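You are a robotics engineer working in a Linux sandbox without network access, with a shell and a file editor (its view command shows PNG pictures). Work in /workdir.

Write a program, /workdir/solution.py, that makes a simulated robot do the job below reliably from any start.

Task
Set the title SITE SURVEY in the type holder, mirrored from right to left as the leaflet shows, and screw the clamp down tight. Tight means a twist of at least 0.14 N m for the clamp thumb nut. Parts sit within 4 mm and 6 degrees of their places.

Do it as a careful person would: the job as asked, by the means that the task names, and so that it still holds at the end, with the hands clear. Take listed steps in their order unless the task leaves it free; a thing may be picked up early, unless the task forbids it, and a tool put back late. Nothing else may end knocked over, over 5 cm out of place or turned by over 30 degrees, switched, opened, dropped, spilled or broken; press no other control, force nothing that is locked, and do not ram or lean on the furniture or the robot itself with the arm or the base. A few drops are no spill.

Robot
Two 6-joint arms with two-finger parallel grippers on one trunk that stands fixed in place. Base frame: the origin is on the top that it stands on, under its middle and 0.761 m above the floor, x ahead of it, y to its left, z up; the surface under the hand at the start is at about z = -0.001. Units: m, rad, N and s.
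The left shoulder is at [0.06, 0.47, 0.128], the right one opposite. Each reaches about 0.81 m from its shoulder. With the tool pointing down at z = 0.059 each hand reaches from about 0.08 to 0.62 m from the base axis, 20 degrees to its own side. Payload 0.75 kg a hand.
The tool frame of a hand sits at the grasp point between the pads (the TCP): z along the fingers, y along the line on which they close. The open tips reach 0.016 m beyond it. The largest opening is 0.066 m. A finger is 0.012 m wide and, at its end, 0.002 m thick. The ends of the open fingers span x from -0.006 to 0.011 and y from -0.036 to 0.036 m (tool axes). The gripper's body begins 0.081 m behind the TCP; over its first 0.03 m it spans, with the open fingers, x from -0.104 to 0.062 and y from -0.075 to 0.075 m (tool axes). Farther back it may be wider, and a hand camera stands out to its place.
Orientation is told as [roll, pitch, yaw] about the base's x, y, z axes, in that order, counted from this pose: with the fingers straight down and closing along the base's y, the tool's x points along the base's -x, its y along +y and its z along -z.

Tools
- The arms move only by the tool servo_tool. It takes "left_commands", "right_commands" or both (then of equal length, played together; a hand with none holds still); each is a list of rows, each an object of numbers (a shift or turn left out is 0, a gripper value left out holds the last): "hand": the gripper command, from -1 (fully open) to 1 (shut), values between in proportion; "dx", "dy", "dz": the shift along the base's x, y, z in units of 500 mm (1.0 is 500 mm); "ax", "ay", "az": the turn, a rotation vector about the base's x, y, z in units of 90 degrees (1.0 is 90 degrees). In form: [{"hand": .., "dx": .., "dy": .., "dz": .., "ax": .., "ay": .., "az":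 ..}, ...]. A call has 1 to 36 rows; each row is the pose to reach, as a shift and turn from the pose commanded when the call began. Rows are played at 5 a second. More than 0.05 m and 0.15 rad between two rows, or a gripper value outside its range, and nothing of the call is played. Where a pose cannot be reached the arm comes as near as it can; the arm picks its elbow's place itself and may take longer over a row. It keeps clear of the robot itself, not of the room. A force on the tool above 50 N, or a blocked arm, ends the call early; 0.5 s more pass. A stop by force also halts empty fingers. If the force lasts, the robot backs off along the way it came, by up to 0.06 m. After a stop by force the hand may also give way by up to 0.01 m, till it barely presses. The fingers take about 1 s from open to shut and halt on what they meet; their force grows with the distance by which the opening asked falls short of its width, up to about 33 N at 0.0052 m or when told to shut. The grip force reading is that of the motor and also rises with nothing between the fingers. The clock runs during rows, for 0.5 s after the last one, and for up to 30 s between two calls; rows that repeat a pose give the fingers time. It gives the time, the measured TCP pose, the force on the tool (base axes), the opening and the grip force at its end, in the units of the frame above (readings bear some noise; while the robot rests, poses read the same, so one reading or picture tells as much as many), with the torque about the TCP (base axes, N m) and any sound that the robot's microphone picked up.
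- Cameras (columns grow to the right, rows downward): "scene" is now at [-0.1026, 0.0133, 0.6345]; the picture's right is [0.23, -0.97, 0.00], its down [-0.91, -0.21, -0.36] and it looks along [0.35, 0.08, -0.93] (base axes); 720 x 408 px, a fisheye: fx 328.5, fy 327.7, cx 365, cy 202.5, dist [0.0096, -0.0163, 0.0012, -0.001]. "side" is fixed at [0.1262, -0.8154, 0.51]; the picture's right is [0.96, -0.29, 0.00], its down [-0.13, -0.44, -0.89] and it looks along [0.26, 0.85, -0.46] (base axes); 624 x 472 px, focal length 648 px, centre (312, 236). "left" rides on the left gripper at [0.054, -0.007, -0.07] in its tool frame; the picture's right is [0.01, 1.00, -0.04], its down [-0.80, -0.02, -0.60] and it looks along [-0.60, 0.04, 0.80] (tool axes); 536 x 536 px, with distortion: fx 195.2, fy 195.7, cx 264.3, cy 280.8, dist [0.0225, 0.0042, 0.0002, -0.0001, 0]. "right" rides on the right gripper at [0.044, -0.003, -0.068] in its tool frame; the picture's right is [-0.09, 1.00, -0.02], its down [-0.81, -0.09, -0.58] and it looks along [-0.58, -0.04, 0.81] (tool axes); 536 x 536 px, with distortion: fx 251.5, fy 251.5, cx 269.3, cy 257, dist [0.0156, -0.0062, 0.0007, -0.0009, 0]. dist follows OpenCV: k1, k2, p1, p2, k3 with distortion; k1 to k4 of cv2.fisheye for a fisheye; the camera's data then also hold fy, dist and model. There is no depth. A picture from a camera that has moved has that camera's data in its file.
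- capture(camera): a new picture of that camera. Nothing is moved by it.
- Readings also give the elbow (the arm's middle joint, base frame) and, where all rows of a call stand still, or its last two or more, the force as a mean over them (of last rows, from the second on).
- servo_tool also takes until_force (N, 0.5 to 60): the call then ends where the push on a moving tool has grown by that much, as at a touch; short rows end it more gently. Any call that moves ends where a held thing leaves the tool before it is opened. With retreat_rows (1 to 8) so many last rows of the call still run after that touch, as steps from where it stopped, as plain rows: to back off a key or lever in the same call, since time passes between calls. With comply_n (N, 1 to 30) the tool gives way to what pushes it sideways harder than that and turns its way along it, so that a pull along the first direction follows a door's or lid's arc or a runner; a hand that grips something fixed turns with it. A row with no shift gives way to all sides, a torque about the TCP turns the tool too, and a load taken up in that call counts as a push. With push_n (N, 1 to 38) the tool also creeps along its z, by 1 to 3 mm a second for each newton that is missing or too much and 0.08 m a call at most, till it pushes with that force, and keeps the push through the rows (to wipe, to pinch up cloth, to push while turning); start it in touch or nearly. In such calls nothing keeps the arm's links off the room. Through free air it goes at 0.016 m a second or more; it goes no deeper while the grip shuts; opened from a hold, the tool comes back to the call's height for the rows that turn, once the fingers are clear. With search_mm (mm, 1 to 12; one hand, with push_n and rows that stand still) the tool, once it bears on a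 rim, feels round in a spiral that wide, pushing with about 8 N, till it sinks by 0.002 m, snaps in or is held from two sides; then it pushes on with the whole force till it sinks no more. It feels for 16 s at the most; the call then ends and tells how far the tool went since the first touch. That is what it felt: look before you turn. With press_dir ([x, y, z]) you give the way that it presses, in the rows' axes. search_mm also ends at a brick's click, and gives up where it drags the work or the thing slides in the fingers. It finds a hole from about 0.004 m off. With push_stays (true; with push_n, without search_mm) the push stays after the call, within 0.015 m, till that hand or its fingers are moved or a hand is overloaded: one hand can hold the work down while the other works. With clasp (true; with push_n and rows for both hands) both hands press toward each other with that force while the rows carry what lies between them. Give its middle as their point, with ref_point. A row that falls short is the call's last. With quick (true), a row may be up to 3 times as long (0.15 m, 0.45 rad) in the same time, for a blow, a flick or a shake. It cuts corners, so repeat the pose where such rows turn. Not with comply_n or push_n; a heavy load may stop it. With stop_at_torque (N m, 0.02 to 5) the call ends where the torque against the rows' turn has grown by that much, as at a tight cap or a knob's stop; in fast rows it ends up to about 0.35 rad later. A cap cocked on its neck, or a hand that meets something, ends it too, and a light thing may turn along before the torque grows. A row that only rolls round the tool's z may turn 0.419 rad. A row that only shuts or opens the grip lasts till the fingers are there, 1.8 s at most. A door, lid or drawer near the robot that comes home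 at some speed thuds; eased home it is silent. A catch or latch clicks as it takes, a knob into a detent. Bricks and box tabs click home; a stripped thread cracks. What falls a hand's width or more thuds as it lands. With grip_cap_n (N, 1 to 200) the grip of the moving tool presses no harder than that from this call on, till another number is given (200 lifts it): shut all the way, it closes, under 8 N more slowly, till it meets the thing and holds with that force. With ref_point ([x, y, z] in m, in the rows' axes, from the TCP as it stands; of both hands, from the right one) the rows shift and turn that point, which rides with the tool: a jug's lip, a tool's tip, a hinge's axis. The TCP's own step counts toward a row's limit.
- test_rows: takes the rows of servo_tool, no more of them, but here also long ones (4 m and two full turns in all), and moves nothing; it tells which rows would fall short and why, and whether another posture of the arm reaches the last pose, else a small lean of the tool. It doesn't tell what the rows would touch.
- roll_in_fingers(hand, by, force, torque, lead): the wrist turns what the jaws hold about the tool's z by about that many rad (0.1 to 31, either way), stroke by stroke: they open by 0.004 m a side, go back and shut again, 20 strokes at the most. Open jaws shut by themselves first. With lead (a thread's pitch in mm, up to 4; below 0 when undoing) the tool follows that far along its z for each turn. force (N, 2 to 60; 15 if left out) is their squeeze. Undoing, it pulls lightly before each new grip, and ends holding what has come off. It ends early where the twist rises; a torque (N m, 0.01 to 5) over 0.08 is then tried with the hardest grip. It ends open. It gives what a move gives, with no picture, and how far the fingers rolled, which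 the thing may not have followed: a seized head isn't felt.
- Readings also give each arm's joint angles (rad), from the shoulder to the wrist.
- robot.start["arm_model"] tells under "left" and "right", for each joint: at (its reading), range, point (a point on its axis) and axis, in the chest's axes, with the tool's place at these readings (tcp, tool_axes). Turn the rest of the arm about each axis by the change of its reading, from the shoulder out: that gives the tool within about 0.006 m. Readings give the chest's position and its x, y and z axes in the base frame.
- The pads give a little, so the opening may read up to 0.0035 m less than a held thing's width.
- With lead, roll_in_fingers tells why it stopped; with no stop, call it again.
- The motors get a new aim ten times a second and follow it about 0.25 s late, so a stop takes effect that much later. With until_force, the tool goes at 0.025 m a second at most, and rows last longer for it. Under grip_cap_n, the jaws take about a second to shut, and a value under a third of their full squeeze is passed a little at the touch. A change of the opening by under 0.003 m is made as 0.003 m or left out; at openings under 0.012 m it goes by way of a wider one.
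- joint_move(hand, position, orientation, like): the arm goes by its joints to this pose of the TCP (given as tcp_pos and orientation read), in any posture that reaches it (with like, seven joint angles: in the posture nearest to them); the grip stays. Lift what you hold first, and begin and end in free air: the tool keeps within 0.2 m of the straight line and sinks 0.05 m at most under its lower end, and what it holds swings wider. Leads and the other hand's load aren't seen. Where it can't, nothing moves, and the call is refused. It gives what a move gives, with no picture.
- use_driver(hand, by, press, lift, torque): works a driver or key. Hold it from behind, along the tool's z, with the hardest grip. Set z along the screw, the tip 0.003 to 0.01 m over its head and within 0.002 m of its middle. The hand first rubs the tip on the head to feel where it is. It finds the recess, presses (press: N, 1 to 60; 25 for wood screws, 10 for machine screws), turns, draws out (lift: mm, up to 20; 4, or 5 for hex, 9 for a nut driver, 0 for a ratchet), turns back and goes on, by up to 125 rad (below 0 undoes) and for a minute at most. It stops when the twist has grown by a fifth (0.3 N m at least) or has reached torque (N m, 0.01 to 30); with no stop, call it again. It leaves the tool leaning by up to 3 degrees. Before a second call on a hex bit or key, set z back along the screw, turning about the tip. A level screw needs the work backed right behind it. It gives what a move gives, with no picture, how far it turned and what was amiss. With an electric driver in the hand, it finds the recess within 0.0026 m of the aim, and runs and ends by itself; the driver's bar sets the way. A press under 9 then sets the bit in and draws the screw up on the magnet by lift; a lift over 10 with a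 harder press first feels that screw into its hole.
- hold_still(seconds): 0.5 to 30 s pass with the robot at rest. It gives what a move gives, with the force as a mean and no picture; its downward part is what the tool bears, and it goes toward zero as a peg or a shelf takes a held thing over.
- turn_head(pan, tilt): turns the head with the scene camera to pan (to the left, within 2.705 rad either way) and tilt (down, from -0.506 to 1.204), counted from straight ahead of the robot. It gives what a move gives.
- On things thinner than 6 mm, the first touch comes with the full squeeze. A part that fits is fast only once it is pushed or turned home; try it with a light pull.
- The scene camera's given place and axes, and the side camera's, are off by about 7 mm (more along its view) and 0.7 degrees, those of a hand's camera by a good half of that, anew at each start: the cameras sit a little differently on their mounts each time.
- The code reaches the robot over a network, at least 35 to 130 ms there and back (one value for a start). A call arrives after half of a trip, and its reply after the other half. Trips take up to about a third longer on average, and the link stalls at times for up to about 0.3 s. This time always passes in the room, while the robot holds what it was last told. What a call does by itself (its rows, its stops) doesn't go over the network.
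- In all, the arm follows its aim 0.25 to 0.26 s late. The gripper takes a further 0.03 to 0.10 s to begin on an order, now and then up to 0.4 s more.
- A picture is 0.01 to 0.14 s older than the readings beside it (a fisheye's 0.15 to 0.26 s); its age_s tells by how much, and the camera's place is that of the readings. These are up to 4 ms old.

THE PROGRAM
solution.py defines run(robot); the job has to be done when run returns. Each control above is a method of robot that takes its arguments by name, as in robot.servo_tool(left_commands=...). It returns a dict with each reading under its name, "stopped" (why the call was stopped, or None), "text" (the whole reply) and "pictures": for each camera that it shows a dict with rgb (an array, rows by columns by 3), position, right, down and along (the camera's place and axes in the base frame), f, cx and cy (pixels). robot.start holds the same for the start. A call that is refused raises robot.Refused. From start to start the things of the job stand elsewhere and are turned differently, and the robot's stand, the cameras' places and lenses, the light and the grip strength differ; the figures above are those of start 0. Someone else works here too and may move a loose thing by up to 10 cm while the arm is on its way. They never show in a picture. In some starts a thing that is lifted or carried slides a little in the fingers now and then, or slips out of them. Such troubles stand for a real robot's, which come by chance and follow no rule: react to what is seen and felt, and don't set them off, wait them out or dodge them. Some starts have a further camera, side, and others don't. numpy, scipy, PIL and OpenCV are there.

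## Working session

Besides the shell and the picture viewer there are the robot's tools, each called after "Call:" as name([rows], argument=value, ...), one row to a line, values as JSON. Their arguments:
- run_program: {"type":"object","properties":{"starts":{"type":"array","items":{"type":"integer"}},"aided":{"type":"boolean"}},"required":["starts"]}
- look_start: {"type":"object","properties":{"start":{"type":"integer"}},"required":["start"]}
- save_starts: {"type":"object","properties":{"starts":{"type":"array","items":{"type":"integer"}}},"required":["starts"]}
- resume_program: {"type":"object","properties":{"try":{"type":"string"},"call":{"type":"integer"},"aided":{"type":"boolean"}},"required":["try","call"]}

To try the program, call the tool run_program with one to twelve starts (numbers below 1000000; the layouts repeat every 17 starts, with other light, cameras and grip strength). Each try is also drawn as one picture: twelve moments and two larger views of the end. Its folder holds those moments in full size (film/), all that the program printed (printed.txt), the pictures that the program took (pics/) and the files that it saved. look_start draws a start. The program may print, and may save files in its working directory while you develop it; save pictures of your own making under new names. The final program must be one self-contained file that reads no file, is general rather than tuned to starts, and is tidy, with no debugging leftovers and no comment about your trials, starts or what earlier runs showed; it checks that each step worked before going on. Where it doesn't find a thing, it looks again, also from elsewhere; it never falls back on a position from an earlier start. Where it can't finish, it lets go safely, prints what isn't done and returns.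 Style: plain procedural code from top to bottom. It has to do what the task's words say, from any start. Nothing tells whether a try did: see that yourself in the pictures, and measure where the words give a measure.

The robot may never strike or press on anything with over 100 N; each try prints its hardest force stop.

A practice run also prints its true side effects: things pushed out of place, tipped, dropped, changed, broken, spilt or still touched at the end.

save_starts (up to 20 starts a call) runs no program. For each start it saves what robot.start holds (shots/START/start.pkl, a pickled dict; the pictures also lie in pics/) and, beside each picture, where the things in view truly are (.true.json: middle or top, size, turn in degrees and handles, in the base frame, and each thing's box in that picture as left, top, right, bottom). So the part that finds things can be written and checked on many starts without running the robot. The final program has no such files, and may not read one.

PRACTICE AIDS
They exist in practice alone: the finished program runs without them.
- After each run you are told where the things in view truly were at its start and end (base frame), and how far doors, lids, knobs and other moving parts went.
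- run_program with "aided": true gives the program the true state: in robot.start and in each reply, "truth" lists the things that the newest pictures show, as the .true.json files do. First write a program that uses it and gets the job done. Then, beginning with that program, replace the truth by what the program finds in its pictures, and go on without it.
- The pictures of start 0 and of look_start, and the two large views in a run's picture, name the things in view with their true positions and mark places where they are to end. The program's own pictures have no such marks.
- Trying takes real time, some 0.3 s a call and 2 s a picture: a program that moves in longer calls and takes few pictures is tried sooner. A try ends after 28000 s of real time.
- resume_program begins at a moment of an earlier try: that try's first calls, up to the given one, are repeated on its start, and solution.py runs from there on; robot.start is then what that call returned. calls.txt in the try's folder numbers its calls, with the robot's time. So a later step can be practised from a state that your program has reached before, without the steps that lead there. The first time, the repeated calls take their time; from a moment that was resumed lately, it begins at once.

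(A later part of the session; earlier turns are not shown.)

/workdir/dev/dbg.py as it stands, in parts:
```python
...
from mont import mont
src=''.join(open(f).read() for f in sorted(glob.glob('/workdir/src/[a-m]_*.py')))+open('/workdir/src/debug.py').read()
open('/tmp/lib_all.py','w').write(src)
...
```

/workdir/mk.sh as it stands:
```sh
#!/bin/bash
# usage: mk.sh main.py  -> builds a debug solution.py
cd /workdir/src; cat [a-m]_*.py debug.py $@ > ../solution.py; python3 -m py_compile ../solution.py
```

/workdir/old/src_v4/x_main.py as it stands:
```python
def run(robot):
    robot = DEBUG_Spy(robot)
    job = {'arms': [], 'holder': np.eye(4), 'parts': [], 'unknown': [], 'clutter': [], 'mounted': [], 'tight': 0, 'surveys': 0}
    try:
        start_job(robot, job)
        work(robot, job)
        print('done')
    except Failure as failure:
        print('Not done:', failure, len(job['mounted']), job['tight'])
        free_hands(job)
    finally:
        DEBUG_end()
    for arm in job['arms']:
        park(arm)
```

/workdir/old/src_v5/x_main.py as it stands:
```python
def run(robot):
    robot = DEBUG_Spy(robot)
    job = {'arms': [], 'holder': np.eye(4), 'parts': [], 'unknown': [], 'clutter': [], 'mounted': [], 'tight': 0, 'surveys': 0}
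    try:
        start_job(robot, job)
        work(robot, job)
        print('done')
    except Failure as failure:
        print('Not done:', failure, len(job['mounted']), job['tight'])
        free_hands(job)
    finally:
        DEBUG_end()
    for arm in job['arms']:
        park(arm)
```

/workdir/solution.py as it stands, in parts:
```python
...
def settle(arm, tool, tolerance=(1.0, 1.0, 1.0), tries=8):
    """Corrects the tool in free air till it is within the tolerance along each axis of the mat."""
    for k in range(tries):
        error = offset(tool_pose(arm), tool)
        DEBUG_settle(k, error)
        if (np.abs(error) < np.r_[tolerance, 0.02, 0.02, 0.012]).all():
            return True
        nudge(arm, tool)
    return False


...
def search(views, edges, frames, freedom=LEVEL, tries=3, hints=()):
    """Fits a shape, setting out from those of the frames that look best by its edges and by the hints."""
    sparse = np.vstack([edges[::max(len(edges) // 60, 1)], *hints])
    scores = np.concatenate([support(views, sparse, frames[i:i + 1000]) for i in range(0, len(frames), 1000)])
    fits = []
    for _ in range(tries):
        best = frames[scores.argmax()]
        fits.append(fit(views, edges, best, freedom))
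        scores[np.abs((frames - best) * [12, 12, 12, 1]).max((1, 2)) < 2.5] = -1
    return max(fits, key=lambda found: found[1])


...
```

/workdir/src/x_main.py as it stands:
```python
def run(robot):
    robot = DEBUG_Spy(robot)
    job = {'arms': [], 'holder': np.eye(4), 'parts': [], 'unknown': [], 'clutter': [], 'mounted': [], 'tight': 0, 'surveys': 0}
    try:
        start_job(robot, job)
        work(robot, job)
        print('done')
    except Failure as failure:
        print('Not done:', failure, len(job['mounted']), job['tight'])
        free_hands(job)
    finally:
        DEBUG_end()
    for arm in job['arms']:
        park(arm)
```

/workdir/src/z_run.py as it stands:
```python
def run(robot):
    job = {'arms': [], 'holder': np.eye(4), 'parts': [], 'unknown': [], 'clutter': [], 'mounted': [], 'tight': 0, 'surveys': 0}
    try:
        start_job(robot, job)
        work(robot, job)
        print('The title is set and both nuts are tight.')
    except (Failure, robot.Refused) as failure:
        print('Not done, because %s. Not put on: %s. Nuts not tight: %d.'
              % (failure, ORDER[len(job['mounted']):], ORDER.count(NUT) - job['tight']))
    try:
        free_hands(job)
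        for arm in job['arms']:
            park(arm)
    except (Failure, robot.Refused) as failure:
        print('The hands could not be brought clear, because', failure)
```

```bash
cd /workdir && cp -r src old/src_v6 && cat > final.py <<'EOF'
import glob, re, py_compile, ast, sys
files = sorted(glob.glob('src/[a-m]_*.py')) + ['src/z_run.py']
text = '\n\n\n'.join(open(f).read().strip('\n') for f in files) + '\n'
text = ''.join(l for l in text.splitlines(True) if 'DEBUG' not in l and 'DBG' not in l)
text = text.replace('for k in range(tries):\n        error', 'for _ in range(tries):\n        error')
out = sys.argv[1] if len(sys.argv) > 1 else 'solution.py'
open(out, 'w').write(text)
py_compile.compile(out, doraise=True)
tree = ast.parse(text)
# unused names
loads = {n.id for n in ast.walk(tree) if isinstance(n, ast.Name) and isinstance(n.ctx, ast.Load)}
for n in tree.body:
    if isinstance(n, (ast.FunctionDef, ast.ClassDef)) and n.name not in loads and n.name != 'run': print('unused def', n.name)
    if isinstance(n, ast.Assign):
        for t in ast.walk(n):
            if isinstance(t, ast.Name) and isinstance(t.ctx, ast.Store) and t.id not in loads: print('unused const', t.id)
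    if isinstance(n, ast.FunctionDef):
        ld = {t.id for t in ast.walk(n) if isinstance(t, ast.Name) and isinstance(t.ctx, ast.Load)}
        st = {t.id for t in ast.walk(n) if isinstance(t, ast.Name) and isinstance(t.ctx, ast.Store)} | {t.arg for t in ast.walk(n) if isinstance(t, ast.arg)}
        for v in st - ld - {'_'}: print('unused local', n.name, v)
lines = text.splitlines()
print(len(lines), 'lines; over 125:', [(i + 1, len(l)) for i, l in enumerate(lines) if len(l) > 125])
EOF
python3 final.py /tmp/final_try.py; ./mk.sh x_main.py && echo built
```

```text
unused def yaw_of
1865 lines; over 125: [(214, 136), (1142, 129), (1415, 132), (1511, 132), (1573, 127), (1657, 126), (1852, 127)]
built
```

Call:
run_program(starts=[102,103,104,105,106,107,108,109,110,111,112,113])

```text
start 102: the program ran to its end; ended at 796 s after 586 calls; force stops 0; side effects: none; picture: runs/037_start102/film.png
truly, at the start (base frame, m): brass s letter middle [0.383, -0.282, 0.016], turned 154.0 degrees; brass i letter middle [0.362, 0.159, 0.016], turned 36.0 degrees; brass t letter middle [0.437, 0.267, 0.016], turned 73.0 degrees; brass e letter middle [0.226, 0.098, 0.016], turned -64.0 degrees; word spacer middle [0.221, 0.199, 0.014], turned 101.0 degrees; brass s letter middle [0.261, -0.182, 0.016], turned -6.0 degrees; brass u letter middle [0.317, -0.001, 0.016], turned 112.0 degrees; brass r letter middle [0.494, -0.171, 0.016], turned -120.0 degrees; brass v letter middle [0.233, 0.249, 0.016], turned -53.0 degrees; brass e letter middle [0.442, -0.14, 0.016], turned -171.0 degrees; brass y letter middle [0.342, 0.238, 0.016], turned -144.0 degrees; type clamp bar middle [0.269, 0.012, 0.015], turned 91.0 degrees; clamp thumb nut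 middle [0.271, 0.282, 0.015], turned 47.0 degrees; clamp thumb nut middle [0.458, -0.309, 0.015], turned -178.0 degrees; brass l letter middle [0.351, -0.251, 0.017], turned -87.0 degrees; brass a letter middle [0.483, -0.135, 0.016], turned -87.0 degrees
truly, at the end (base frame, m): brass s letter middle [0.391, 0.013, 0.026], turned -87.0 degrees; brass i letter middle [0.394, -0.039, 0.026], turned -87.0 degrees; brass t letter middle [0.393, -0.027, 0.026], turned -87.0 degrees; brass e letter middle [0.388, 0.078, 0.026], turned -87.0 degrees; word spacer middle [0.392, 0.0, 0.024], turned -87.0 degrees; brass s letter middle [0.394, -0.051, 0.026], turned -87.0 degrees; brass u letter middle [0.39, 0.028, 0.026], turned -87.0 degrees; brass r letter middle [0.39, 0.045, 0.026], turned -87.0 degrees; brass v letter middle [0.389, 0.062, 0.026], turned -87.0 degrees; brass e letter middle [0.392, -0.012, 0.026], turned -87.0 degrees; brass y letter middle [0.387, 0.093, 0.026], turned -87.0 degrees; type clamp bar middle [0.365, 0.022, 0.019], turned -88.0 degrees; clamp thumb nut middle [0.36, 0.073, 0.032], turned -175.0 degrees; clamp thumb nut middle [0.364, -0.03, 0.032], turned 155.0 degrees; appendix page stack edge middle [0.308, 0.522, 0.0], turned to 0.0 degrees (shut 0.0, open 40.0); summary sheet middle [0.356, -0.534, -0.001], its own corners [[0.259, -0.681, -0.001], [0.474, -0.666, -0.001], [0.454, -0.387, -0.001], [0.239, -0.403, -0.001]], 100% lying open
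truly, parts that move: appendix page stack edge turns from 0 (shut) to 40 (open) degrees: 0 at the start, 0 to 0 on the way, 0 at the end
done

start 103: the program ran to its end; ended at 725 s after 592 calls; force stops 0; side effects: none; picture: runs/037_start103/film.png
truly, at the start (base frame, m): brass s letter middle [0.301, -0.046, 0.01], turned -5.0 degrees; brass i letter middle [0.327, 0.42, 0.01], turned -29.0 degrees; brass t letter middle [0.146, 0.308, 0.004], turned -34.0 degrees; brass e letter middle [0.212, -0.058, 0.01], turned -82.0 degrees; word spacer middle [0.449, 0.232, 0.008], turned 153.0 degrees; brass s letter middle [0.322, -0.221, 0.01], turned -95.0 degrees; brass u letter middle [0.213, 0.199, 0.01], turned -127.0 degrees; brass r letter middle [0.159, 0.137, 0.004], turned -77.0 degrees; brass v letter middle [0.331, 0.238, 0.01], turned -131.0 degrees; brass e letter middle [0.196, -0.003, 0.01], turned 159.0 degrees; brass y letter middle [0.195, 0.283, 0.01], turned -61.0 degrees; type clamp bar middle [0.246, 0.086, 0.008], turned 82.0 degrees; clamp thumb nut middle [0.374, 0.392, 0.008], turned -17.0 degrees; clamp thumb nut middle [0.416, -0.183, 0.008], turned 91.0 degrees; brass a letter middle [0.43, -0.059, 0.011], turned -89.0 degrees; brass l letter middle [0.302, -0.163, 0.01], turned -89.0 degrees
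truly, at the end (base frame, m): brass s letter middle [0.349, 0.082, 0.019], turned -89.0 degrees; brass i letter middle [0.35, 0.034, 0.019], turned 91.0 degrees; brass t letter middle [0.349, 0.045, 0.019], turned -89.0 degrees; brass e letter middle [0.348, 0.143, 0.019], turned -89.0 degrees; word spacer middle [0.349, 0.07, 0.017], turned -89.0 degrees; brass s letter middle [0.35, 0.023, 0.019], turned -89.0 degrees; brass u letter middle [0.349, 0.097, 0.019], turned -89.0 degrees; brass r letter middle [0.349, 0.112, 0.019], turned -89.0 degrees; brass v letter middle [0.349, 0.128, 0.019], turned -89.0 degrees; brass e letter middle [0.349, 0.059, 0.019], turned -89.0 degrees; brass y letter middle [0.348, 0.157, 0.019], turned -89.0 degrees; type clamp bar middle [0.324, 0.092, 0.012], turned -90.0 degrees; clamp thumb nut middle [0.321, 0.139, 0.025], turned 92.0 degrees; clamp thumb nut middle [0.322, 0.043, 0.025], turned 19.0 degrees; cover letter middle [0.295, -0.465, -0.006], its own corners [[0.189, -0.606, -0.006], [0.405, -0.603, -0.006], [0.4, -0.324, -0.006], [0.184, -0.327, -0.006]], 100% lying open; summary sheet middle [0.294, -0.464, -0.006], its own corners [[0.191, -0.607, -0.006], [0.407, -0.6, -0.006], [0.397, -0.321, -0.006], [0.181, -0.328, -0.006]], 100% lying open
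truly, parts that move: appendix page stack edge turns from 0 (shut) to 40 (open) degrees: 0 at the start, 0 to 0 on the way, 0 at the end; appendix page stack middle turns from 0 (shut) to 40 (open) degrees: -0 at the start, -0 to -0 on the way, -0 at the end
done

start 104: the program ran to its end; ended at 845 s after 613 calls; force stops 0; side effects: none; picture: runs/037_start104/film.png
truly, at the start (base frame, m): brass s letter middle [0.253, 0.007, 0.01], turned 5.0 degrees; brass i letter middle [0.416, 0.092, 0.01], turned -137.0 degrees; brass t letter middle [0.51, 0.145, 0.01], turned 89.0 degrees; brass e letter middle [0.4, -0.223, 0.01], turned 21.0 degrees; word spacer middle [0.252, 0.115, 0.008], turned -134.0 degrees; brass s letter middle [0.254, -0.161, 0.01], turned 45.0 degrees; brass u letter middle [0.211, -0.066, 0.004], turned 60.0 degrees; brass r letter middle [0.427, -0.353, 0.01], turned -37.0 degrees; brass v letter middle [0.362, 0.263, 0.01], turned 58.0 degrees; brass e letter middle [0.229, -0.219, 0.01], turned 129.0 degrees; brass y letter middle [0.327, 0.253, 0.01], turned -152.0 degrees; type clamp bar middle [0.289, -0.049, 0.008], turned -91.0 degrees; clamp thumb nut middle [0.333, 0.075, 0.008], turned 121.0 degrees; clamp thumb nut middle [0.318, -0.378, 0.008], turned 75.0 degrees; brass l letter middle [0.346, -0.312, 0.009], turned -91.0 degrees; type holder middle [0.439, -0.051, 0.013], turned -91.0 degrees
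truly, at the end (base frame, m): brass s letter middle [0.402, -0.061, 0.019], turned -91.0 degrees; brass i letter middle [0.401, -0.11, 0.019], turned -91.0 degrees; brass t letter middle [0.401, -0.099, 0.019], turned -91.0 degrees; brass e letter middle [0.403, 0.005, 0.019], turned -91.0 degrees; word spacer middle [0.401, -0.073, 0.017], turned -91.0 degrees; brass s letter middle [0.401, -0.122, 0.019], turned 89.0 degrees; brass u letter middle [0.402, -0.045, 0.019], turned -91.0 degrees; brass r letter middle [0.402, -0.029, 0.019], turned -91.0 degrees; brass v letter middle [0.403, -0.011, 0.019], turned -92.0 degrees; brass e letter middle [0.401, -0.085, 0.019], turned -91.0 degrees; brass y letter middle [0.403, 0.02, 0.019], turned -91.0 degrees; type clamp bar middle [0.377, -0.05, 0.012], turned -91.0 degrees; clamp thumb nut middle [0.373, -0.1, 0.025], turned -3.0 degrees; clamp thumb nut middle [0.375, 0.0, 0.025], turned -26.0 degrees; brass l letter middle [0.346, -0.313, 0.009], turned -91.0 degrees; summary sheet middle [0.33, -0.605, -0.007], its own corners [[0.222, -0.744, -0.007], [0.438, -0.744, -0.006], [0.437, -0.465, -0.007], [0.221, -0.465, -0.007]], 100% lying open
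truly, parts that move: appendix page stack edge turns from 0 (shut) to 40 (open) degrees: 0 at the start, 0 to 0 on the way, 0 at the end; appendix page stack middle turns from 0 (shut) to 40 (open) degrees: -0 at the start, -0 to -0 on the way, -0 at the end
Looking again, because the left arm was stopped: stopped in row 5 (left hand): the held thing left the tool; the commanded pose is now the measured one
done

start 105: the program ran to its end; ended at 1000 s after 731 calls; force stops 0; side effects: none; picture: runs/037_start105/film.png
truly, at the start (base frame, m): brass s letter middle [0.202, -0.015, 0.011], turned -175.0 degrees; brass i letter middle [0.306, 0.242, 0.017], turned -41.0 degrees; brass t letter middle [0.352, 0.156, 0.017], turned -77.0 degrees; brass e letter middle [0.316, 0.18, 0.017], turned -54.0 degrees; word spacer middle [0.503, 0.254, 0.014], turned -131.0 degrees; brass s letter middle [0.476, -0.095, 0.017], turned -5.0 degrees; brass u letter middle [0.269, 0.308, 0.017], turned -174.0 degrees; brass r letter middle [0.19, -0.19, 0.011], turned 95.0 degrees; brass v letter middle [0.433, -0.116, 0.017], turned 176.0 degrees; brass e letter middle [0.47, -0.312, 0.017], turned 6.0 degrees; brass y letter middle [0.219, 0.138, 0.013], turned -74.0 degrees; type clamp bar middle [0.295, 0.043, 0.015], turned 78.0 degrees; clamp thumb nut middle [0.373, 0.355, 0.015], turned 128.0 degrees; clamp thumb nut middle [0.34, -0.099, 0.015], turned -91.0 degrees; type holder middle [0.439, 0.027, 0.019], turned -93.0 degrees; type job board middle [0.392, 0.03, 0.005], turned -93.0 degrees
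truly, at the end (base frame, m): brass s letter middle [0.397, -0.043, 0.026], turned 87.0 degrees; brass i letter middle [0.398, -0.031, 0.026], turned 87.0 degrees; brass t letter middle [0.398, -0.019, 0.026], turned -93.0 degrees; brass e letter middle [0.405, 0.084, 0.026], turned -93.0 degrees; word spacer middle [0.4, 0.007, 0.024], turned 87.0 degrees; brass s letter middle [0.401, 0.019, 0.026], turned 87.0 degrees; brass u letter middle [0.402, 0.035, 0.026], turned -93.0 degrees; brass r letter middle [0.403, 0.051, 0.026], turned -93.0 degrees; brass v letter middle [0.404, 0.068, 0.026], turned -93.0 degrees; brass e letter middle [0.399, -0.005, 0.026], turned -93.0 degrees; brass y letter middle [0.406, 0.099, 0.026], turned -93.0 degrees; type clamp bar middle [0.376, 0.031, 0.019], turned -94.0 degrees; clamp thumb nut middle [0.376, 0.082, 0.032], turned -57.0 degrees; clamp thumb nut middle [0.37, -0.019, 0.032], turned -8.0 degrees; cover letter middle [0.305, -0.522, 0.0], its own corners [[0.189, -0.654, 0.0], [0.405, -0.667, 0.0], [0.421, -0.389, 0.0], [0.205, -0.376, 0.0]], 100% lying open; summary sheet middle [0.304, -0.52, 0.0], its own corners [[0.19, -0.655, 0.0], [0.406, -0.664, 0.0], [0.418, -0.386, 0.0], [0.202, -0.377, -0.001]], 100% lying open
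truly, parts that move: appendix page stack edge turns from 0 (shut) to 40 (open) degrees: 0 at the start, 0 to 0 on the way, 0 at the end; appendix page stack middle turns from 0 (shut) to 40 (open) degrees: -0 at the start, -0 to -0 on the way, -0 at the end
Looking again, because the part 'S' is no longer where it was
Looking again, because the piece 'Y' did not go into the channel
done

start 106: the program ran to its end; ended at 881 s after 674 calls; force stops 0; side effects: none; picture: runs/037_start106/film.png
truly, at the start (base frame, m): brass s letter middle [0.242, -0.059, 0.007], turned -88.0 degrees; brass i letter middle [0.411, 0.062, 0.007], turned 36.0 degrees; brass t letter middle [0.258, 0.051, 0.007], turned -46.0 degrees; brass e letter middle [0.201, -0.001, 0.001], turned -167.0 degrees; word spacer middle [0.457, 0.123, 0.005], turned -143.0 degrees; brass s letter middle [0.31, -0.251, 0.007], turned 20.0 degrees; brass u letter middle [0.192, -0.138, 0.001], turned -78.0 degrees; brass r letter middle [0.28, -0.152, 0.007], turned 174.0 degrees; brass v letter middle [0.396, 0.274, 0.007], turned 100.0 degrees; brass e letter middle [0.335, -0.398, 0.007], turned 174.0 degrees; brass y letter middle [0.316, 0.226, 0.007], turned 32.0 degrees; type clamp bar middle [0.281, -0.055, 0.005], turned 89.0 degrees; clamp thumb nut middle [0.494, 0.195, 0.005], turned -127.0 degrees; clamp thumb nut middle [0.315, -0.152, 0.005], turned 128.0 degrees; type holder middle [0.426, -0.057, 0.009], turned -91.0 degrees; type job board middle [0.381, -0.056, -0.004], turned -91.0 degrees
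truly, at the end (base frame, m): brass s letter middle [0.394, -0.068, 0.016], turned -91.0 degrees; brass i letter middle [0.393, -0.116, 0.016], turned -91.0 degrees; brass t letter middle [0.393, -0.105, 0.016], turned -91.0 degrees; brass e letter middle [0.395, -0.006, 0.016], turned -91.0 degrees; word spacer middle [0.394, -0.08, 0.014], turned 89.0 degrees; brass s letter middle [0.393, -0.128, 0.016], turned 89.0 degrees; brass u letter middle [0.394, -0.053, 0.016], turned -91.0 degrees; brass r letter middle [0.394, -0.038, 0.016], turned -91.0 degrees; brass v letter middle [0.395, -0.022, 0.016], turned -91.0 degrees; brass e letter middle [0.393, -0.091, 0.016], turned -91.0 degrees; brass y letter middle [0.395, 0.008, 0.016], turned -91.0 degrees; type clamp bar middle [0.37, -0.058, 0.009], turned -91.0 degrees; clamp thumb nut middle [0.366, -0.106, 0.022], turned -172.0 degrees; clamp thumb nut middle [0.368, -0.01, 0.022], turned 120.0 degrees; appendix page stack edge middle [0.245, 0.471, -0.008], turned to 0.0 degrees (shut 0.0, open 40.0); appendix page stack middle middle [0.289, 0.506, -0.008], turned to 0.0 degrees (shut 0.0, open 40.0)
truly, parts that move: appendix page stack edge turns from 0 (shut) to 40 (open) degrees: 0 at the start, 0 to 0 on the way, 0 at the end; appendix page stack middle turns from 0 (shut) to 40 (open) degrees: 0 at the start, 0 to 0 on the way, 0 at the end
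done

start 107: the program did not end by itself; ended at 258 s after 185 calls; force stops 0; side effects: none; picture: runs/037_start107/film.png
truly, at the start (base frame, m): brass s letter middle [0.315, -0.219, 0.01], turned 152.0 degrees; brass i letter middle [0.344, 0.031, 0.01], turned 10.0 degrees; brass t letter middle [0.288, 0.175, 0.01], turned -162.0 degrees; brass e letter middle [0.467, 0.115, 0.01], turned -50.0 degrees; word spacer middle [0.213, 0.222, 0.002], turned 180.0 degrees; brass s letter middle [0.503, -0.269, 0.01], turned -39.0 degrees; brass u letter middle [0.378, 0.298, 0.01], turned 3.0 degrees; brass r letter middle [0.275, -0.268, 0.01], turned -65.0 degrees; brass v letter middle [0.49, 0.182, 0.01], turned -93.0 degrees; brass e letter middle [0.271, 0.127, 0.01], turned -32.0 degrees; brass y letter middle [0.329, 0.271, 0.01], turned 124.0 degrees; type clamp bar middle [0.292, 0.0, 0.009], turned 83.0 degrees; clamp thumb nut middle [0.424, 0.327, 0.009], turned -15.0 degrees; clamp thumb nut middle [0.248, 0.021, 0.009], turned -173.0 degrees; type holder middle [0.441, 0.0, 0.013], turned -92.0 degrees; type job board middle [0.393, 0.001, -0.001], turned -92.0 degrees
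truly, at the end (base frame, m): brass s letter middle [0.402, -0.074, 0.02], turned 88.0 degrees; brass i letter middle [0.402, -0.062, 0.02], turned 88.0 degrees; brass t letter middle [0.403, -0.05, 0.02], turned -92.0 degrees; brass e letter middle [0.467, 0.114, 0.01], turned -50.0 degrees; word spacer middle [0.221, 0.18, 0.001], turned -2.0 degrees; brass s letter middle [0.503, -0.269, 0.01], turned -39.0 degrees; brass u letter middle [0.378, 0.297, 0.01], turned 3.0 degrees; brass r letter middle [0.275, -0.269, 0.01], turned -65.0 degrees; brass v letter middle [0.491, 0.182, 0.01], turned -93.0 degrees; brass e letter middle [0.403, -0.035, 0.02], turned -92.0 degrees; brass y letter middle [0.329, 0.271, 0.01], turned 124.0 degrees; type clamp bar middle [0.293, -0.001, 0.009], turned 83.0 degrees; clamp thumb nut middle [0.424, 0.326, 0.009], turned -15.0 degrees; clamp thumb nut middle [0.248, 0.02, 0.009], turned -173.0 degrees; brass l letter middle [0.341, -0.269, 0.011], turned -92.0 degrees; appendix page stack edge middle [0.402, 0.51, -0.005], turned to 0.0 degrees (shut 0.0, open 40.0)
truly, parts that move: appendix page stack edge turns from 0 (shut) to 40 (open) degrees: 0 at the start, 0 to 0 on the way, 0 at the end
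Looking again, because the left arm was stopped: stopped in row 12 (left hand): the held thing left the tool; the commanded pose is now the measured one

start 108: the program ran to its end; ended at 1399 s after 1053 calls; force stops 0; side effects: none; picture: runs/037_start108/film.png
truly, at the start (base frame, m): brass s letter middle [0.316, -0.001, 0.007], turned -123.0 degrees; brass i letter middle [0.418, 0.334, 0.007], turned -57.0 degrees; brass t letter middle [0.399, 0.445, 0.007], turned -118.0 degrees; brass e letter middle [0.309, -0.161, 0.007], turned 53.0 degrees; word spacer middle [0.185, 0.31, -0.001], turned -120.0 degrees; brass s letter middle [0.253, 0.024, 0.007], turned -134.0 degrees; brass u letter middle [0.217, 0.423, 0.007], turned -57.0 degrees; brass r letter middle [0.406, -0.198, 0.007], turned -47.0 degrees; brass v letter middle [0.285, 0.229, 0.007], turned -67.0 degrees; brass e letter middle [0.409, 0.012, 0.007], turned 9.0 degrees; brass y letter middle [0.346, 0.469, 0.007], turned 62.0 degrees; type clamp bar middle [0.268, 0.128, 0.006], turned -95.0 degrees; clamp thumb nut middle [0.32, 0.396, 0.006], turned -104.0 degrees; clamp thumb nut middle [0.186, 0.216, 0.0], turned -59.0 degrees; cover letter middle [0.362, -0.423, -0.009], its own corners [[0.264, -0.57, -0.009], [0.48, -0.555, -0.009], [0.46, -0.277, -0.009], [0.245, -0.292, -0.01]], 100% lying open; summary sheet middle [0.361, -0.423, -0.01], its own corners [[0.266, -0.571, -0.01], [0.481, -0.552, -0.009], [0.457, -0.274, -0.01], [0.242, -0.293, -0.01]], 100% lying open
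truly, at the end (base frame, m): brass s letter middle [0.388, 0.126, 0.017], turned -86.0 degrees; brass i letter middle [0.391, 0.076, 0.017], turned -86.0 degrees; brass t letter middle [0.39, 0.088, 0.017], turned -86.0 degrees; brass e letter middle [0.384, 0.19, 0.017], turned -86.0 degrees; word spacer middle [0.389, 0.114, 0.015], turned 94.0 degrees; brass s letter middle [0.392, 0.064, 0.017], turned -86.0 degrees; brass u letter middle [0.387, 0.142, 0.017], turned -86.0 degrees; brass r letter middle [0.386, 0.158, 0.017], turned -86.0 degrees; brass v letter middle [0.385, 0.175, 0.017], turned -86.0 degrees; brass e letter middle [0.39, 0.102, 0.017], turned -86.0 degrees; brass y letter middle [0.382, 0.205, 0.017], turned -86.0 degrees; type clamp bar middle [0.362, 0.135, 0.009], turned -86.0 degrees; clamp thumb nut middle [0.355, 0.185, 0.023], turned 140.0 degrees; clamp thumb nut middle [0.362, 0.084, 0.023], turned 148.0 degrees; cover letter middle [0.362, -0.423, -0.009], its own corners [[0.264, -0.57, -0.009], [0.48, -0.555, -0.009], [0.46, -0.277, -0.009], [0.245, -0.292, -0.01]], 100% lying open; summary sheet middle [0.361, -0.423, -0.01], its own corners [[0.266, -0.571, -0.01], [0.481, -0.552, -0.009], [0.457, -0.274, -0.01], [0.242, -0.293, -0.01]], 100% lying open
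truly, parts that move: appendix page stack edge turns from 0 (shut) to 40 (open) degrees: 0 at the start, 0 to 0 on the way, 0 at the end; appendix page stack middle turns from 0 (shut) to 40 (open) degrees: -0 at the start, -0 to -0 on the way, -0 at the end
Looking again, because the left arm was stopped: stopped in row 6 (left hand): the held thing left the tool; the commanded pose is now the measured one
Looking again, because the left arm was stopped: stopped in row 5 (left hand): the held thing left the tool; the commanded pose is now the measured one
Looking again, because the left arm was stopped: stopped in row 7 (left hand): the held thing left the tool; the commanded pose is now the measured one
Looking again, because the right arm was stopped: stopped in row 26 (right hand): the held thing left the tool; the commanded pose is now the measured one
done

start 109: the program ran to its end; ended at 772 s after 575 calls; force stops 0; side effects: none; picture: runs/037_start109/film.png
truly, at the start (base frame, m): brass s letter middle [0.272, -0.048, 0.014], turned 114.0 degrees; brass i letter middle [0.179, 0.015, 0.009], turned 43.0 degrees; brass t letter middle [0.338, 0.37, 0.014], turned -26.0 degrees; brass e letter middle [0.441, -0.216, 0.014], turned 17.0 degrees; word spacer middle [0.455, 0.269, 0.012], turned -156.0 degrees; brass s letter middle [0.449, -0.139, 0.014], turned 4.0 degrees; brass u letter middle [0.332, -0.112, 0.014], turned 9.0 degrees; brass r letter middle [0.335, -0.261, 0.014], turned -175.0 degrees; brass v letter middle [0.276, 0.361, 0.014], turned -101.0 degrees; brass e letter middle [0.17, -0.095, 0.009], turned 90.0 degrees; brass y letter middle [0.374, 0.312, 0.014], turned 24.0 degrees; type clamp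 bar middle [0.242, 0.056, 0.013], turned -104.0 degrees; clamp thumb nut middle [0.215, 0.187, 0.013], turned 172.0 degrees; clamp thumb nut middle [0.155, 0.153, 0.007], turned -126.0 degrees; brass l letter middle [0.325, -0.204, 0.015], turned -86.0 degrees; brass a letter middle [0.45, -0.092, 0.015], turned -86.0 degrees
truly, at the end (base frame, m): brass s letter middle [0.364, -0.011, 0.024], turned -86.0 degrees; brass i letter middle [0.363, 0.0, 0.024], turned 93.0 degrees; brass t letter middle [0.363, 0.012, 0.024], turned -86.0 degrees; brass e letter middle [0.356, 0.112, 0.024], turned -86.0 degrees; word spacer middle [0.361, 0.037, 0.022], turned 94.0 degrees; brass s letter middle [0.36, 0.049, 0.024], turned 94.0 degrees; brass u letter middle [0.359, 0.064, 0.024], turned -86.0 degrees; brass r letter middle [0.358, 0.08, 0.024], turned -86.0 degrees; brass v letter middle [0.357, 0.097, 0.024], turned -86.0 degrees; brass e letter middle [0.362, 0.026, 0.024], turned -86.0 degrees; brass y letter middle [0.355, 0.127, 0.024], turned -86.0 degrees; type clamp bar middle [0.335, 0.058, 0.017], turned -86.0 degrees; clamp thumb nut middle [0.329, 0.106, 0.03], turned 164.0 degrees; clamp thumb nut middle [0.335, 0.008, 0.03], turned -39.0 degrees; cover letter middle [0.332, -0.5, -0.001], its own corners [[0.234, -0.647, -0.002], [0.449, -0.633, -0.001], [0.431, -0.354, -0.001], [0.216, -0.368, -0.002]], 100% lying open; summary sheet middle [0.331, -0.499, -0.002], its own corners [[0.235, -0.647, -0.002], [0.45, -0.63, -0.002], [0.427, -0.351, -0.002], [0.212, -0.369, -0.002]], 100% lying open
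truly, parts that move: appendix page stack edge turns from 0 (shut) to 40 (open) degrees: 0 at the start, 0 to 0 on the way, 0 at the end
done

start 110: the program ran to its end; ended at 885 s after 661 calls; force stops 0; side effects: none; picture: runs/037_start110/film.png
truly, at the start (base frame, m): brass s letter middle [0.456, -0.245, 0.013], turned -40.0 degrees; brass i letter middle [0.206, -0.058, 0.013], turned 168.0 degrees; brass t letter middle [0.217, -0.025, 0.013], turned 78.0 degrees; brass e letter middle [0.263, 0.149, 0.013], turned -102.0 degrees; word spacer middle [0.168, 0.121, 0.005], turned 119.0 degrees; brass s letter middle [0.249, -0.221, 0.013], turned -57.0 degrees; brass u letter middle [0.383, 0.296, 0.013], turned 108.0 degrees; brass r letter middle [0.408, -0.285, 0.013], turned -78.0 degrees; brass v letter middle [0.203, 0.262, 0.013], turned -99.0 degrees; brass e letter middle [0.388, -0.354, 0.013], turned 90.0 degrees; brass y letter middle [0.336, -0.14, 0.013], turned -142.0 degrees; type clamp bar middle [0.257, -0.015, 0.011], turned -87.0 degrees; clamp thumb nut middle [0.212, -0.179, 0.011], turned 149.0 degrees; clamp thumb nut middle [0.335, -0.308, 0.011], turned 108.0 degrees; brass l letter middle [0.324, -0.277, 0.013], turned -88.0 degrees; type holder middle [0.404, -0.014, 0.016], turned -88.0 degrees
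truly, at the end (base frame, m): brass s letter middle [0.368, -0.025, 0.022], turned -89.0 degrees; brass i letter middle [0.369, -0.074, 0.022], turned 91.0 degrees; brass t letter middle [0.369, -0.063, 0.022], turned -89.0 degrees; brass e letter middle [0.367, 0.038, 0.022], turned -88.0 degrees; word spacer middle [0.369, -0.037, 0.02], turned -89.0 degrees; brass s letter middle [0.37, -0.086, 0.022], turned 91.0 degrees; brass u letter middle [0.368, -0.009, 0.022], turned -89.0 degrees; brass r letter middle [0.367, 0.006, 0.022], turned -89.0 degrees; brass v letter middle [0.367, 0.023, 0.022], turned -88.0 degrees; brass e letter middle [0.369, -0.049, 0.022], turned -89.0 degrees; brass y letter middle [0.366, 0.053, 0.022], turned -88.0 degrees; type clamp bar middle [0.344, -0.015, 0.015], turned -89.0 degrees; clamp thumb nut middle [0.342, -0.065, 0.028], turned -58.0 degrees; clamp thumb nut middle [0.339, 0.034, 0.028], turned 148.0 degrees; appendix page stack edge middle [0.314, 0.474, -0.002], turned to 0.0 degrees (shut 0.0, open 40.0); appendix page stack middle middle [0.32, 0.525, -0.002], turned to -0.0 degrees (shut 0.0, open 40.0)
truly, parts that move: appendix page stack edge turns from 0 (shut) to 40 (open) degrees: 0 at the start, 0 to 0 on the way, 0 at the end; appendix page stack middle turns from 0 (shut) to 40 (open) degrees: -0 at the start, -0 to -0 on the way, -0 at the end
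Looking again, because the right arm was stopped: stopped in row 5 (right hand): the held thing left the tool; the commanded pose is now the measured one
done

start 111: the program did not end by itself; ended at 49 s after 46 calls; force stops 0; side effects: none; picture: runs/037_start111/film.png
truly, at the start (base frame, m): brass s letter middle [0.219, 0.067, 0.011], turned -34.0 degrees; brass i letter middle [0.439, 0.353, 0.011], turned -27.0 degrees; brass t letter middle [0.483, 0.315, 0.011], turned 149.0 degrees; brass e letter middle [0.379, 0.189, 0.011], turned 138.0 degrees; word spacer middle [0.248, 0.312, 0.009], turned -114.0 degrees; brass s letter middle [0.306, -0.12, 0.011], turned 179.0 degrees; brass u letter middle [0.23, 0.177, 0.011], turned 128.0 degrees; brass r letter middle [0.453, -0.273, 0.011], turned 147.0 degrees; brass v letter middle [0.228, -0.05, 0.011], turned 34.0 degrees; brass e letter middle [0.484, -0.196, 0.011], turned -174.0 degrees; brass y letter middle [0.315, 0.276, 0.011], turned 27.0 degrees; type clamp bar middle [0.278, 0.011, 0.009], turned 96.0 degrees; clamp thumb nut middle [0.389, 0.35, 0.009], turned -23.0 degrees; clamp thumb nut middle [0.325, -0.01, 0.009], turned -138.0 degrees; type holder middle [0.432, 0.04, 0.013], turned -85.0 degrees; type job board middle [0.384, 0.035, -0.001], turned -85.0 degrees
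truly, at the end (base frame, m): brass s letter middle [0.219, 0.067, 0.011], turned -34.0 degrees; brass i letter middle [0.439, 0.353, 0.011], turned -27.0 degrees; brass t letter middle [0.483, 0.315, 0.011], turned 149.0 degrees; brass e letter middle [0.379, 0.189, 0.011], turned 138.0 degrees; word spacer middle [0.248, 0.312, 0.009], turned -114.0 degrees; brass s letter middle [0.306, -0.12, 0.011], turned 179.0 degrees; brass u letter middle [0.23, 0.177, 0.011], turned 128.0 degrees; brass r letter middle [0.453, -0.273, 0.011], turned 147.0 degrees; brass v letter middle [0.228, -0.05, 0.011], turned 34.0 degrees; brass e letter middle [0.484, -0.196, 0.011], turned -174.0 degrees; brass y letter middle [0.315, 0.276, 0.011], turned 27.0 degrees; type clamp bar middle [0.278, 0.011, 0.009], turned 96.0 degrees; clamp thumb nut middle [0.389, 0.35, 0.009], turned -23.0 degrees; clamp thumb nut middle [0.325, -0.01, 0.009], turned -138.0 degrees; brass l letter middle [0.366, -0.236, 0.011], turned -85.0 degrees; appendix page stack edge middle [0.342, 0.504, -0.005], turned to 0.0 degrees (shut 0.0, open 40.0)
truly, parts that move: appendix page stack edge turns from 0 (shut) to 40 (open) degrees: 0 at the start, 0 to 0 on the way, 0 at the end; appendix page stack middle turns from 0 (shut) to 40 (open) degrees: -0 at the start, -0 to -0 on the way, -0 at the end

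start 112: the program ran to its end; ended at 974 s after 758 calls; force stops 0; side effects: none; picture: runs/037_start112/film.png
truly, at the start (base frame, m): brass s letter middle [0.435, -0.09, 0.01], turned 118.0 degrees; brass i letter middle [0.198, 0.066, 0.004], turned -71.0 degrees; brass t letter middle [0.309, 0.364, 0.01], turned 65.0 degrees; brass e letter middle [0.28, -0.031, 0.01], turned 84.0 degrees; word spacer middle [0.253, 0.401, 0.008], turned 70.0 degrees; brass s letter middle [0.508, -0.188, 0.01], turned 42.0 degrees; brass u letter middle [0.292, 0.236, 0.01], turned 154.0 degrees; brass r letter middle [0.205, -0.122, 0.004], turned 66.0 degrees; brass v letter middle [0.444, 0.226, 0.01], turned 119.0 degrees; brass e letter middle [0.477, -0.019, 0.01], turned 91.0 degrees; brass y letter middle [0.338, 0.313, 0.01], turned 137.0 degrees; type clamp bar middle [0.281, 0.1, 0.008], turned 80.0 degrees; clamp thumb nut middle [0.241, 0.11, 0.008], turned -160.0 degrees; clamp thumb nut middle [0.514, -0.048, 0.008], turned 126.0 degrees; brass l letter middle [0.349, -0.174, 0.01], turned -89.0 degrees; brass a letter middle [0.481, -0.065, 0.01], turned -89.0 degrees
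truly, at the end (base frame, m): brass s letter middle [0.397, 0.082, 0.02], turned -89.0 degrees; brass i letter middle [0.397, 0.032, 0.02], turned 91.0 degrees; brass t letter middle [0.397, 0.044, 0.02], turned -89.0 degrees; brass e letter middle [0.397, 0.058, 0.02], turned -89.0 degrees; word spacer middle [0.397, 0.069, 0.018], turned 91.0 degrees; brass s letter middle [0.397, 0.02, 0.02], turned 91.0 degrees; brass u letter middle [0.396, 0.097, 0.02], turned -89.0 degrees; brass r letter middle [0.396, 0.113, 0.02], turned -89.0 degrees; brass v letter middle [0.396, 0.13, 0.02], turned -89.0 degrees; brass e letter middle [0.396, 0.145, 0.02], turned -89.0 degrees; brass y letter middle [0.395, 0.16, 0.02], turned -89.0 degrees; type clamp bar middle [0.371, 0.091, 0.012], turned -89.0 degrees; clamp thumb nut middle [0.367, 0.141, 0.026], turned -146.0 degrees; clamp thumb nut middle [0.369, 0.041, 0.026], turned 91.0 degrees; cover letter middle [0.344, -0.465, -0.006], its own corners [[0.239, -0.607, -0.006], [0.454, -0.603, -0.006], [0.449, -0.324, -0.006], [0.233, -0.328, -0.007]], 100% lying open; summary sheet middle [0.343, -0.465, -0.007], its own corners [[0.24, -0.608, -0.007], [0.456, -0.6, -0.006], [0.445, -0.321, -0.007], [0.23, -0.329, -0.007]], 100% lying open
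truly, parts that move: appendix page stack edge turns from 0 (shut) to 40 (open) degrees: 0 at the start, 0 to 0 on the way, 0 at the end; appendix page stack middle turns from 0 (shut) to 40 (open) degrees: -0 at the start, -0 to -0 on the way, -0 at the end
Looking again, because the part 'nut' did not go onto the stud
done

start 113: the program ran to its end; ended at 903 s after 672 calls; force stops 0; side effects: none; picture: runs/037_start113/film.png
truly, at the start (base frame, m): brass s letter middle [0.193, 0.141, 0.013], turned -78.0 degrees; brass i letter middle [0.443, 0.196, 0.013], turned 76.0 degrees; brass t letter middle [0.248, 0.202, 0.013], turned -167.0 degrees; brass e letter middle [0.452, -0.218, 0.013], turned 157.0 degrees; word spacer middle [0.429, 0.28, 0.011], turned 29.0 degrees; brass s letter middle [0.456, -0.278, 0.013], turned -79.0 degrees; brass u letter middle [0.337, 0.217, 0.013], turned -36.0 degrees; brass r letter middle [0.319, -0.127, 0.013], turned -23.0 degrees; brass v letter middle [0.205, 0.102, 0.013], turned -150.0 degrees; brass e letter middle [0.217, -0.094, 0.013], turned -83.0 degrees; brass y letter middle [0.336, 0.312, 0.013], turned -11.0 degrees; type clamp bar middle [0.244, 0.026, 0.011], turned 71.0 degrees; clamp thumb nut middle [0.271, 0.342, 0.011], turned -101.0 degrees; clamp thumb nut middle [0.191, -0.164, 0.011], turned -180.0 degrees; brass a letter middle [0.437, -0.144, 0.014], turned -91.0 degrees; type holder middle [0.396, 0.014, 0.016], turned -91.0 degrees
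truly, at the end (base frame, m): brass s letter middle [0.361, -0.001, 0.022], turned 89.0 degrees; brass i letter middle [0.36, -0.051, 0.022], turned 89.0 degrees; brass t letter middle [0.36, -0.039, 0.022], turned -91.0 degrees; brass e letter middle [0.363, 0.063, 0.022], turned -91.0 degrees; word spacer middle [0.361, -0.013, 0.02], turned -91.0 degrees; brass s letter middle [0.36, -0.062, 0.022], turned 89.0 degrees; brass u letter middle [0.361, 0.015, 0.022], turned -91.0 degrees; brass r letter middle [0.362, 0.031, 0.022], turned -91.0 degrees; brass v letter middle [0.362, 0.047, 0.022], turned -91.0 degrees; brass e letter middle [0.361, -0.025, 0.022], turned -91.0 degrees; brass y letter middle [0.363, 0.078, 0.022], turned -91.0 degrees; type clamp bar middle [0.336, 0.01, 0.015], turned -91.0 degrees; clamp thumb nut middle [0.335, 0.059, 0.028], turned 165.0 degrees; clamp thumb nut middle [0.332, -0.04, 0.028], turned -115.0 degrees; cover letter middle [0.287, -0.54, -0.003], its own corners [[0.176, -0.678, -0.003], [0.392, -0.681, -0.003], [0.397, -0.402, -0.003], [0.181, -0.399, -0.004]], 100% lying open; summary sheet middle [0.286, -0.539, -0.004], its own corners [[0.178, -0.679, -0.004], [0.394, -0.679, -0.003], [0.393, -0.4, -0.004], [0.177, -0.4, -0.004]], 100% lying open
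truly, parts that move: appendix page stack edge turns from 0 (shut) to 40 (open) degrees: 0 at the start, 0 to 0 on the way, 0 at the end; appendix page stack middle turns from 0 (shut) to 40 (open) degrees: -0 at the start, -0 to -0 on the way, -0 at the end
Looking again, because the part 'E' is no longer where it was
done
```

```bash
cd /workdir; for s in 107 111; do echo == $s; ls runs/037_start$s; tail -n 20 runs/037_start$s/printed.txt | cut -c1-250; tail -n 4 runs/037_start$s/calls.txt | cut -c1-200; tail -n 12 runs/037_start$s/log.txt | cut -c1-220; done
```

```text
== 107
calls.txt
film
film.png
log.txt
pics
printed.txt
solution.py
Looking again, because the left arm was stopped: stopped in row 12 (left hand): the held thing left the tool; the commanded pose is now the measured one
182 256.0 s servo_tool
183 256.1 s capture
184 258.0 s servo_tool
185 258.1 s capture
[71 258] tips 0.969 [ 0.1  0.4 -0.  -0.   0.   0.1]
[71 258] grid chi 0 0.425
[71 258] tips 0.977 [ 0.1  0.3 -0.1 -0.  -0.   0.1]
[71 258] grid chi 0 0.4
[71 258] tips 0.973 [ 0.1  0.3  0.   0.  -0.   0. ]
[71 258] grid chi 0 0.34
[71 258] cal [397.6   -0.11  -0.07  -0.03   0.99] [ 0.01 -0.04 -0.03 -0.03 -1.09  0.34  0.03 -0.15  0.01] [ 1.47  0.09 -3.57]
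[71 258] holder 0.901 [ 0.4 -0.3  0.   0.   0.   0.1]
[71 258] bar [0.63, 0.85] [-102.2   -4.2   10.1   -0.    -0.1  174.4] 0.048
[71 258] tumbled ' ' 0.467 [-278.2 -382.1    9.9  -66.7   67.1  135. ]
[71 258] tumbled ' ' 0.406 [-246.6  417.2    3.9 -123.7 -127.     8.2]
[71 258] tumbled ' ' 0.432 [-250.8  368.4    0.8   -1.  -113.9 -132.5]
== 111
calls.txt
film
film.png
log.txt
pics
printed.txt
solution.py
43 47.3 s servo_tool
44 47.3 s capture
45 49.1 s servo_tool
46 49.2 s capture
[20 49] anchor [5, 0, 0, 0, 129, 0, 0, 0, 0]
[20 49] tips 0.958 [ 4.1  3.6 -1.2 -0.  -0.  -0.6]
[20 49] grid chi 0 0.83
[20 49] tips 0.96 [ 0.  0. -0. -0.  0. -0.]
[20 49] grid chi 0 0.027
[20 49] tips 0.906 [ 0.   0.  -0.1  0.  -0.   0. ]
[20 49] grid chi 0 0.021
[20 49] tips 0.959 [ 0.  0. -0.  0. -0.  0.]
[20 49] grid chi 0 0.035
[20 49] cal [385.03  33.58   0.91   0.09   0.98] [-0.03 -0.38  0.09 -1.13  0.69 -1.77  0.15 -0.14 -0.08] [-0.84  2.11 -0.95]
[20 49] holder 0.918 [ 0.  -0.1  0.   0.   0.  -0. ]
[20 49] bar [0.62, 0.83] [-110.5  -14.8   10.1   -0.     0.3 -179.3] 0.175
```

```bash
cd /workdir && free -m; nproc; cat /sys/fs/cgroup/memory.max /sys/fs/cgroup/memory.peak /sys/fs/cgroup/memory.events 2>/dev/null; cat /sys/fs/cgroup/memory/memory.limit_in_bytes /sys/fs/cgroup/memory/memory.max_usage_in_bytes /sys/fs/cgroup/memory/memory.oom_control 2>/dev/null; dmesg 2>/dev/null | tail -5; ulimit -a | egrep "mem|cpu|file"; for s in 102 103 104 105 106 107 108 109 110 111 112 113; do d=runs/037_start$s; echo $s $(stat -c %y $d/solution.py | cut -c12-19) first $(stat -c %y $(ls $d/pics/*.png | head -1) | cut -c12-19) last $(stat -c %y $(ls $d/pics/*.png | tail -1) | cut -c12-19) log $(stat -c %y $d/log.txt | cut -c12-19) printed $(stat -c %y $d/printed.txt | cut -c12-19) film $(stat -c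 %y $d/film.png | cut -c12-19); done; ps aux --sort=-rss | head -8 | cut -c1-200
```

```text
               total        used        free      shared  buff/cache   available
Mem:            3983         304        3744          13         117        3678
Swap:              0           0           0
2
9223372036854771712
3997257728
oom_kill_disable 0
under_oom 0
oom_kill 0
core file size              (blocks, -c) 0
file size                   (blocks, -f) unlimited
max locked memory           (kbytes, -l) 8192
max memory size             (kbytes, -m) unlimited
open files                          (-n) 20000
cpu time                   (seconds, -t) unlimited
virtual memory              (kbytes, -v) unlimited
file locks                          (-x) unlimited
102 12:52:22 first 00:00:00 last 00:00:00 log 13:10:05 printed 13:10:07 film 00:00:00
103 12:51:54 first 00:00:00 last 00:00:00 log 13:08:18 printed 13:08:20 film 00:00:00
104 12:52:24 first 00:00:00 last 00:00:00 log 13:09:20 printed 13:09:22 film 00:00:00
105 12:52:23 first 00:00:00 last 00:00:00 log 13:13:12 printed 13:13:13 film 00:00:00
106 12:51:33 first 00:00:00 last 00:00:00 log 13:11:43 printed 13:11:45 film 00:00:00
107 12:51:33 first 00:00:00 last 00:00:00 log 12:56:24 printed 12:55:21 film 00:00:00
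108 12:51:55 first 00:00:00 last 00:00:00 log 13:17:43 printed 13:17:45 film 00:00:00
109 12:51:31 first 00:00:00 last 00:00:00 log 13:07:37 printed 13:07:39 film 00:00:00
110 12:51:57 first 00:00:00 last 00:00:00 log 13:10:33 printed 13:10:35 film 00:00:00
111 12:51:56 first 00:00:00 last 00:00:00 log 12:52:57 printed 12:51:57 film 00:00:00
112 12:51:32 first 00:00:00 last 00:00:00 log 13:12:55 printed 13:12:57 film 00:00:00
113 12:52:22 first 00:00:00 last 00:00:00 log 13:11:46 printed 13:11:48 film 00:00:00
USER       PID %CPU %MEM    VSZ   RSS TTY      STAT START   TIME COMMAND
root         1  0.4  0.3  65932 14028 ?        S<Ll 00:56   3:27 /process_api --firecracker-init --addr 0.0.0.0:2024 --max-ws-buffer-size 32768 --block-local-connections --log-vsock-port 5002 --contro
agent    11187  0.0  0.1   7112  4228 ?        R    13:58   0:00 ps aux --sort=-rss
agent      451  0.0  0.0   6188  3712 ?        Ss   00:56   0:00 bash /dev/fd/3
agent    10888  0.0  0.0   6188  3448 ?        S    13:58   0:00 bash /dev/fd/3
agent    11189  0.0  0.0   7696  3408 ?        S    13:58   0:00 cut -c1-200
agent    11188  0.0  0.0   7696  3220 ?        S    13:58   0:00 head -8
```

```bash
cd /workdir && python3 - <<'EOF'
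import glob
for d in sorted(glob.glob('runs/03[4-7]_start*')):
    rows=[l.split() for l in open(d+'/calls.txt') if l[0].isdigit()]
    t=[float(r[1]) for r in rows]
    gaps=sorted([(round(b-a,1),i+2) for i,(a,b) in enumerate(zip(t,t[1:]))],reverse=True)[:5]
    print(d,gaps)
EOF
head -5 runs/037_start111/calls.txt; df -h /workdir /tmp | cat; du -sh runs
```

```text
runs/034_start0 [(19.0, 882), (18.5, 761), (17.5, 520), (17.4, 1004), (16.3, 640)]
runs/034_start1 [(23.4, 983), (22.3, 1449), (19.3, 1210), (19.3, 995), (18.9, 745)]
runs/034_start10 [(21.2, 1022), (20.8, 663), (20.6, 783), (20.0, 543), (19.8, 902)]
runs/034_start15 [(23.8, 567), (22.6, 318), (22.3, 893), (21.5, 1014), (21.1, 1133)]
runs/034_start4 [(29.5, 1011), (27.9, 1481), (26.5, 784), (25.3, 1247), (24.9, 272)]
runs/034_start9 [(22.1, 933), (21.8, 731), (21.2, 1054), (21.0, 1294), (20.9, 1174)]
runs/035_start0 [(22.7, 282), (17.9, 293), (12.5, 47), (11.8, 304), (11.5, 1347)]
runs/035_start1 [(28.9, 227), (21.5, 238), (17.5, 249), (14.9, 47), (13.1, 260)]
runs/035_start10 [(25.9, 316), (19.1, 326), (17.2, 337), (13.5, 47), (13.3, 348)]
runs/035_start15 [(19.1, 443), (18.4, 261), (16.8, 853), (16.8, 454), (16.5, 573)]
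runs/035_start4 [(27.8, 301), (21.6, 311), (18.6, 323), (14.7, 334), (11.9, 47)]
runs/035_start9 [(26.9, 249), (17.9, 259), (16.2, 270), (15.5, 47), (13.4, 578)]
runs/036_start12 [(18.1, 368), (11.0, 69), (10.9, 92), (10.9, 58), (10.7, 455)]
runs/036_start13 [(16.5, 498), (13.2, 509), (12.4, 58), (11.3, 416), (11.0, 520)]
runs/036_start2 [(33.2, 343), (20.7, 923), (20.1, 800), (19.9, 661), (18.2, 811)]
runs/036_start3 [(13.4, 423), (11.4, 434), (11.3, 58), (11.0, 409), (10.4, 47)]
runs/037_start102 [(13.0, 47), (7.9, 97), (7.9, 75), (6.9, 157), (6.7, 313)]
runs/037_start103 [(11.4, 47), (8.0, 323), (7.9, 170), (7.8, 101), (7.3, 330)]
runs/037_start104 [(10.0, 47), (9.1, 365), (7.9, 272), (7.9, 123), (7.9, 83)]
runs/037_start105 [(11.4, 47), (11.2, 107), (10.8, 117), (10.7, 58), (8.9, 442)]
runs/037_start106 [(9.1, 47), (8.0, 512), (8.0, 146), (8.0, 70), (7.9, 282)]
runs/037_start107 [(12.7, 47), (7.9, 116), (6.2, 104), (6.2, 83), (6.1, 129)]
runs/037_start108 [(11.4, 323), (10.8, 47), (10.4, 590), (9.8, 571), (9.7, 304)]
runs/037_start109 [(10.6, 47), (8.1, 350), (8.0, 188), (7.9, 278), (7.8, 300)]
runs/037_start110 [(14.7, 359), (10.4, 47), (7.3, 189), (6.9, 119), (6.8, 150)]
runs/037_start111 [(3.9, 26), (2.2, 27), (2.2, 6), (2.1, 16), (2.0, 41)]
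runs/037_start112 [(10.4, 643), (10.3, 47), (7.9, 290), (7.9, 278), (7.9, 99)]
runs/037_start113 [(11.0, 47), (9.1, 167), (7.9, 340), (7.9, 203), (7.8, 526)]
1 1.3 s joint_move
2 3.2 s joint_move
3 4.5 s turn_head
4 5.5 s hold_still
5 5.6 s capture
Filesystem      Size  Used Avail Use% Mounted on
/dev/vda        252G   11G   71G  13% /
/dev/vda        252G   11G   71G  13% /
8.5G	runs
```

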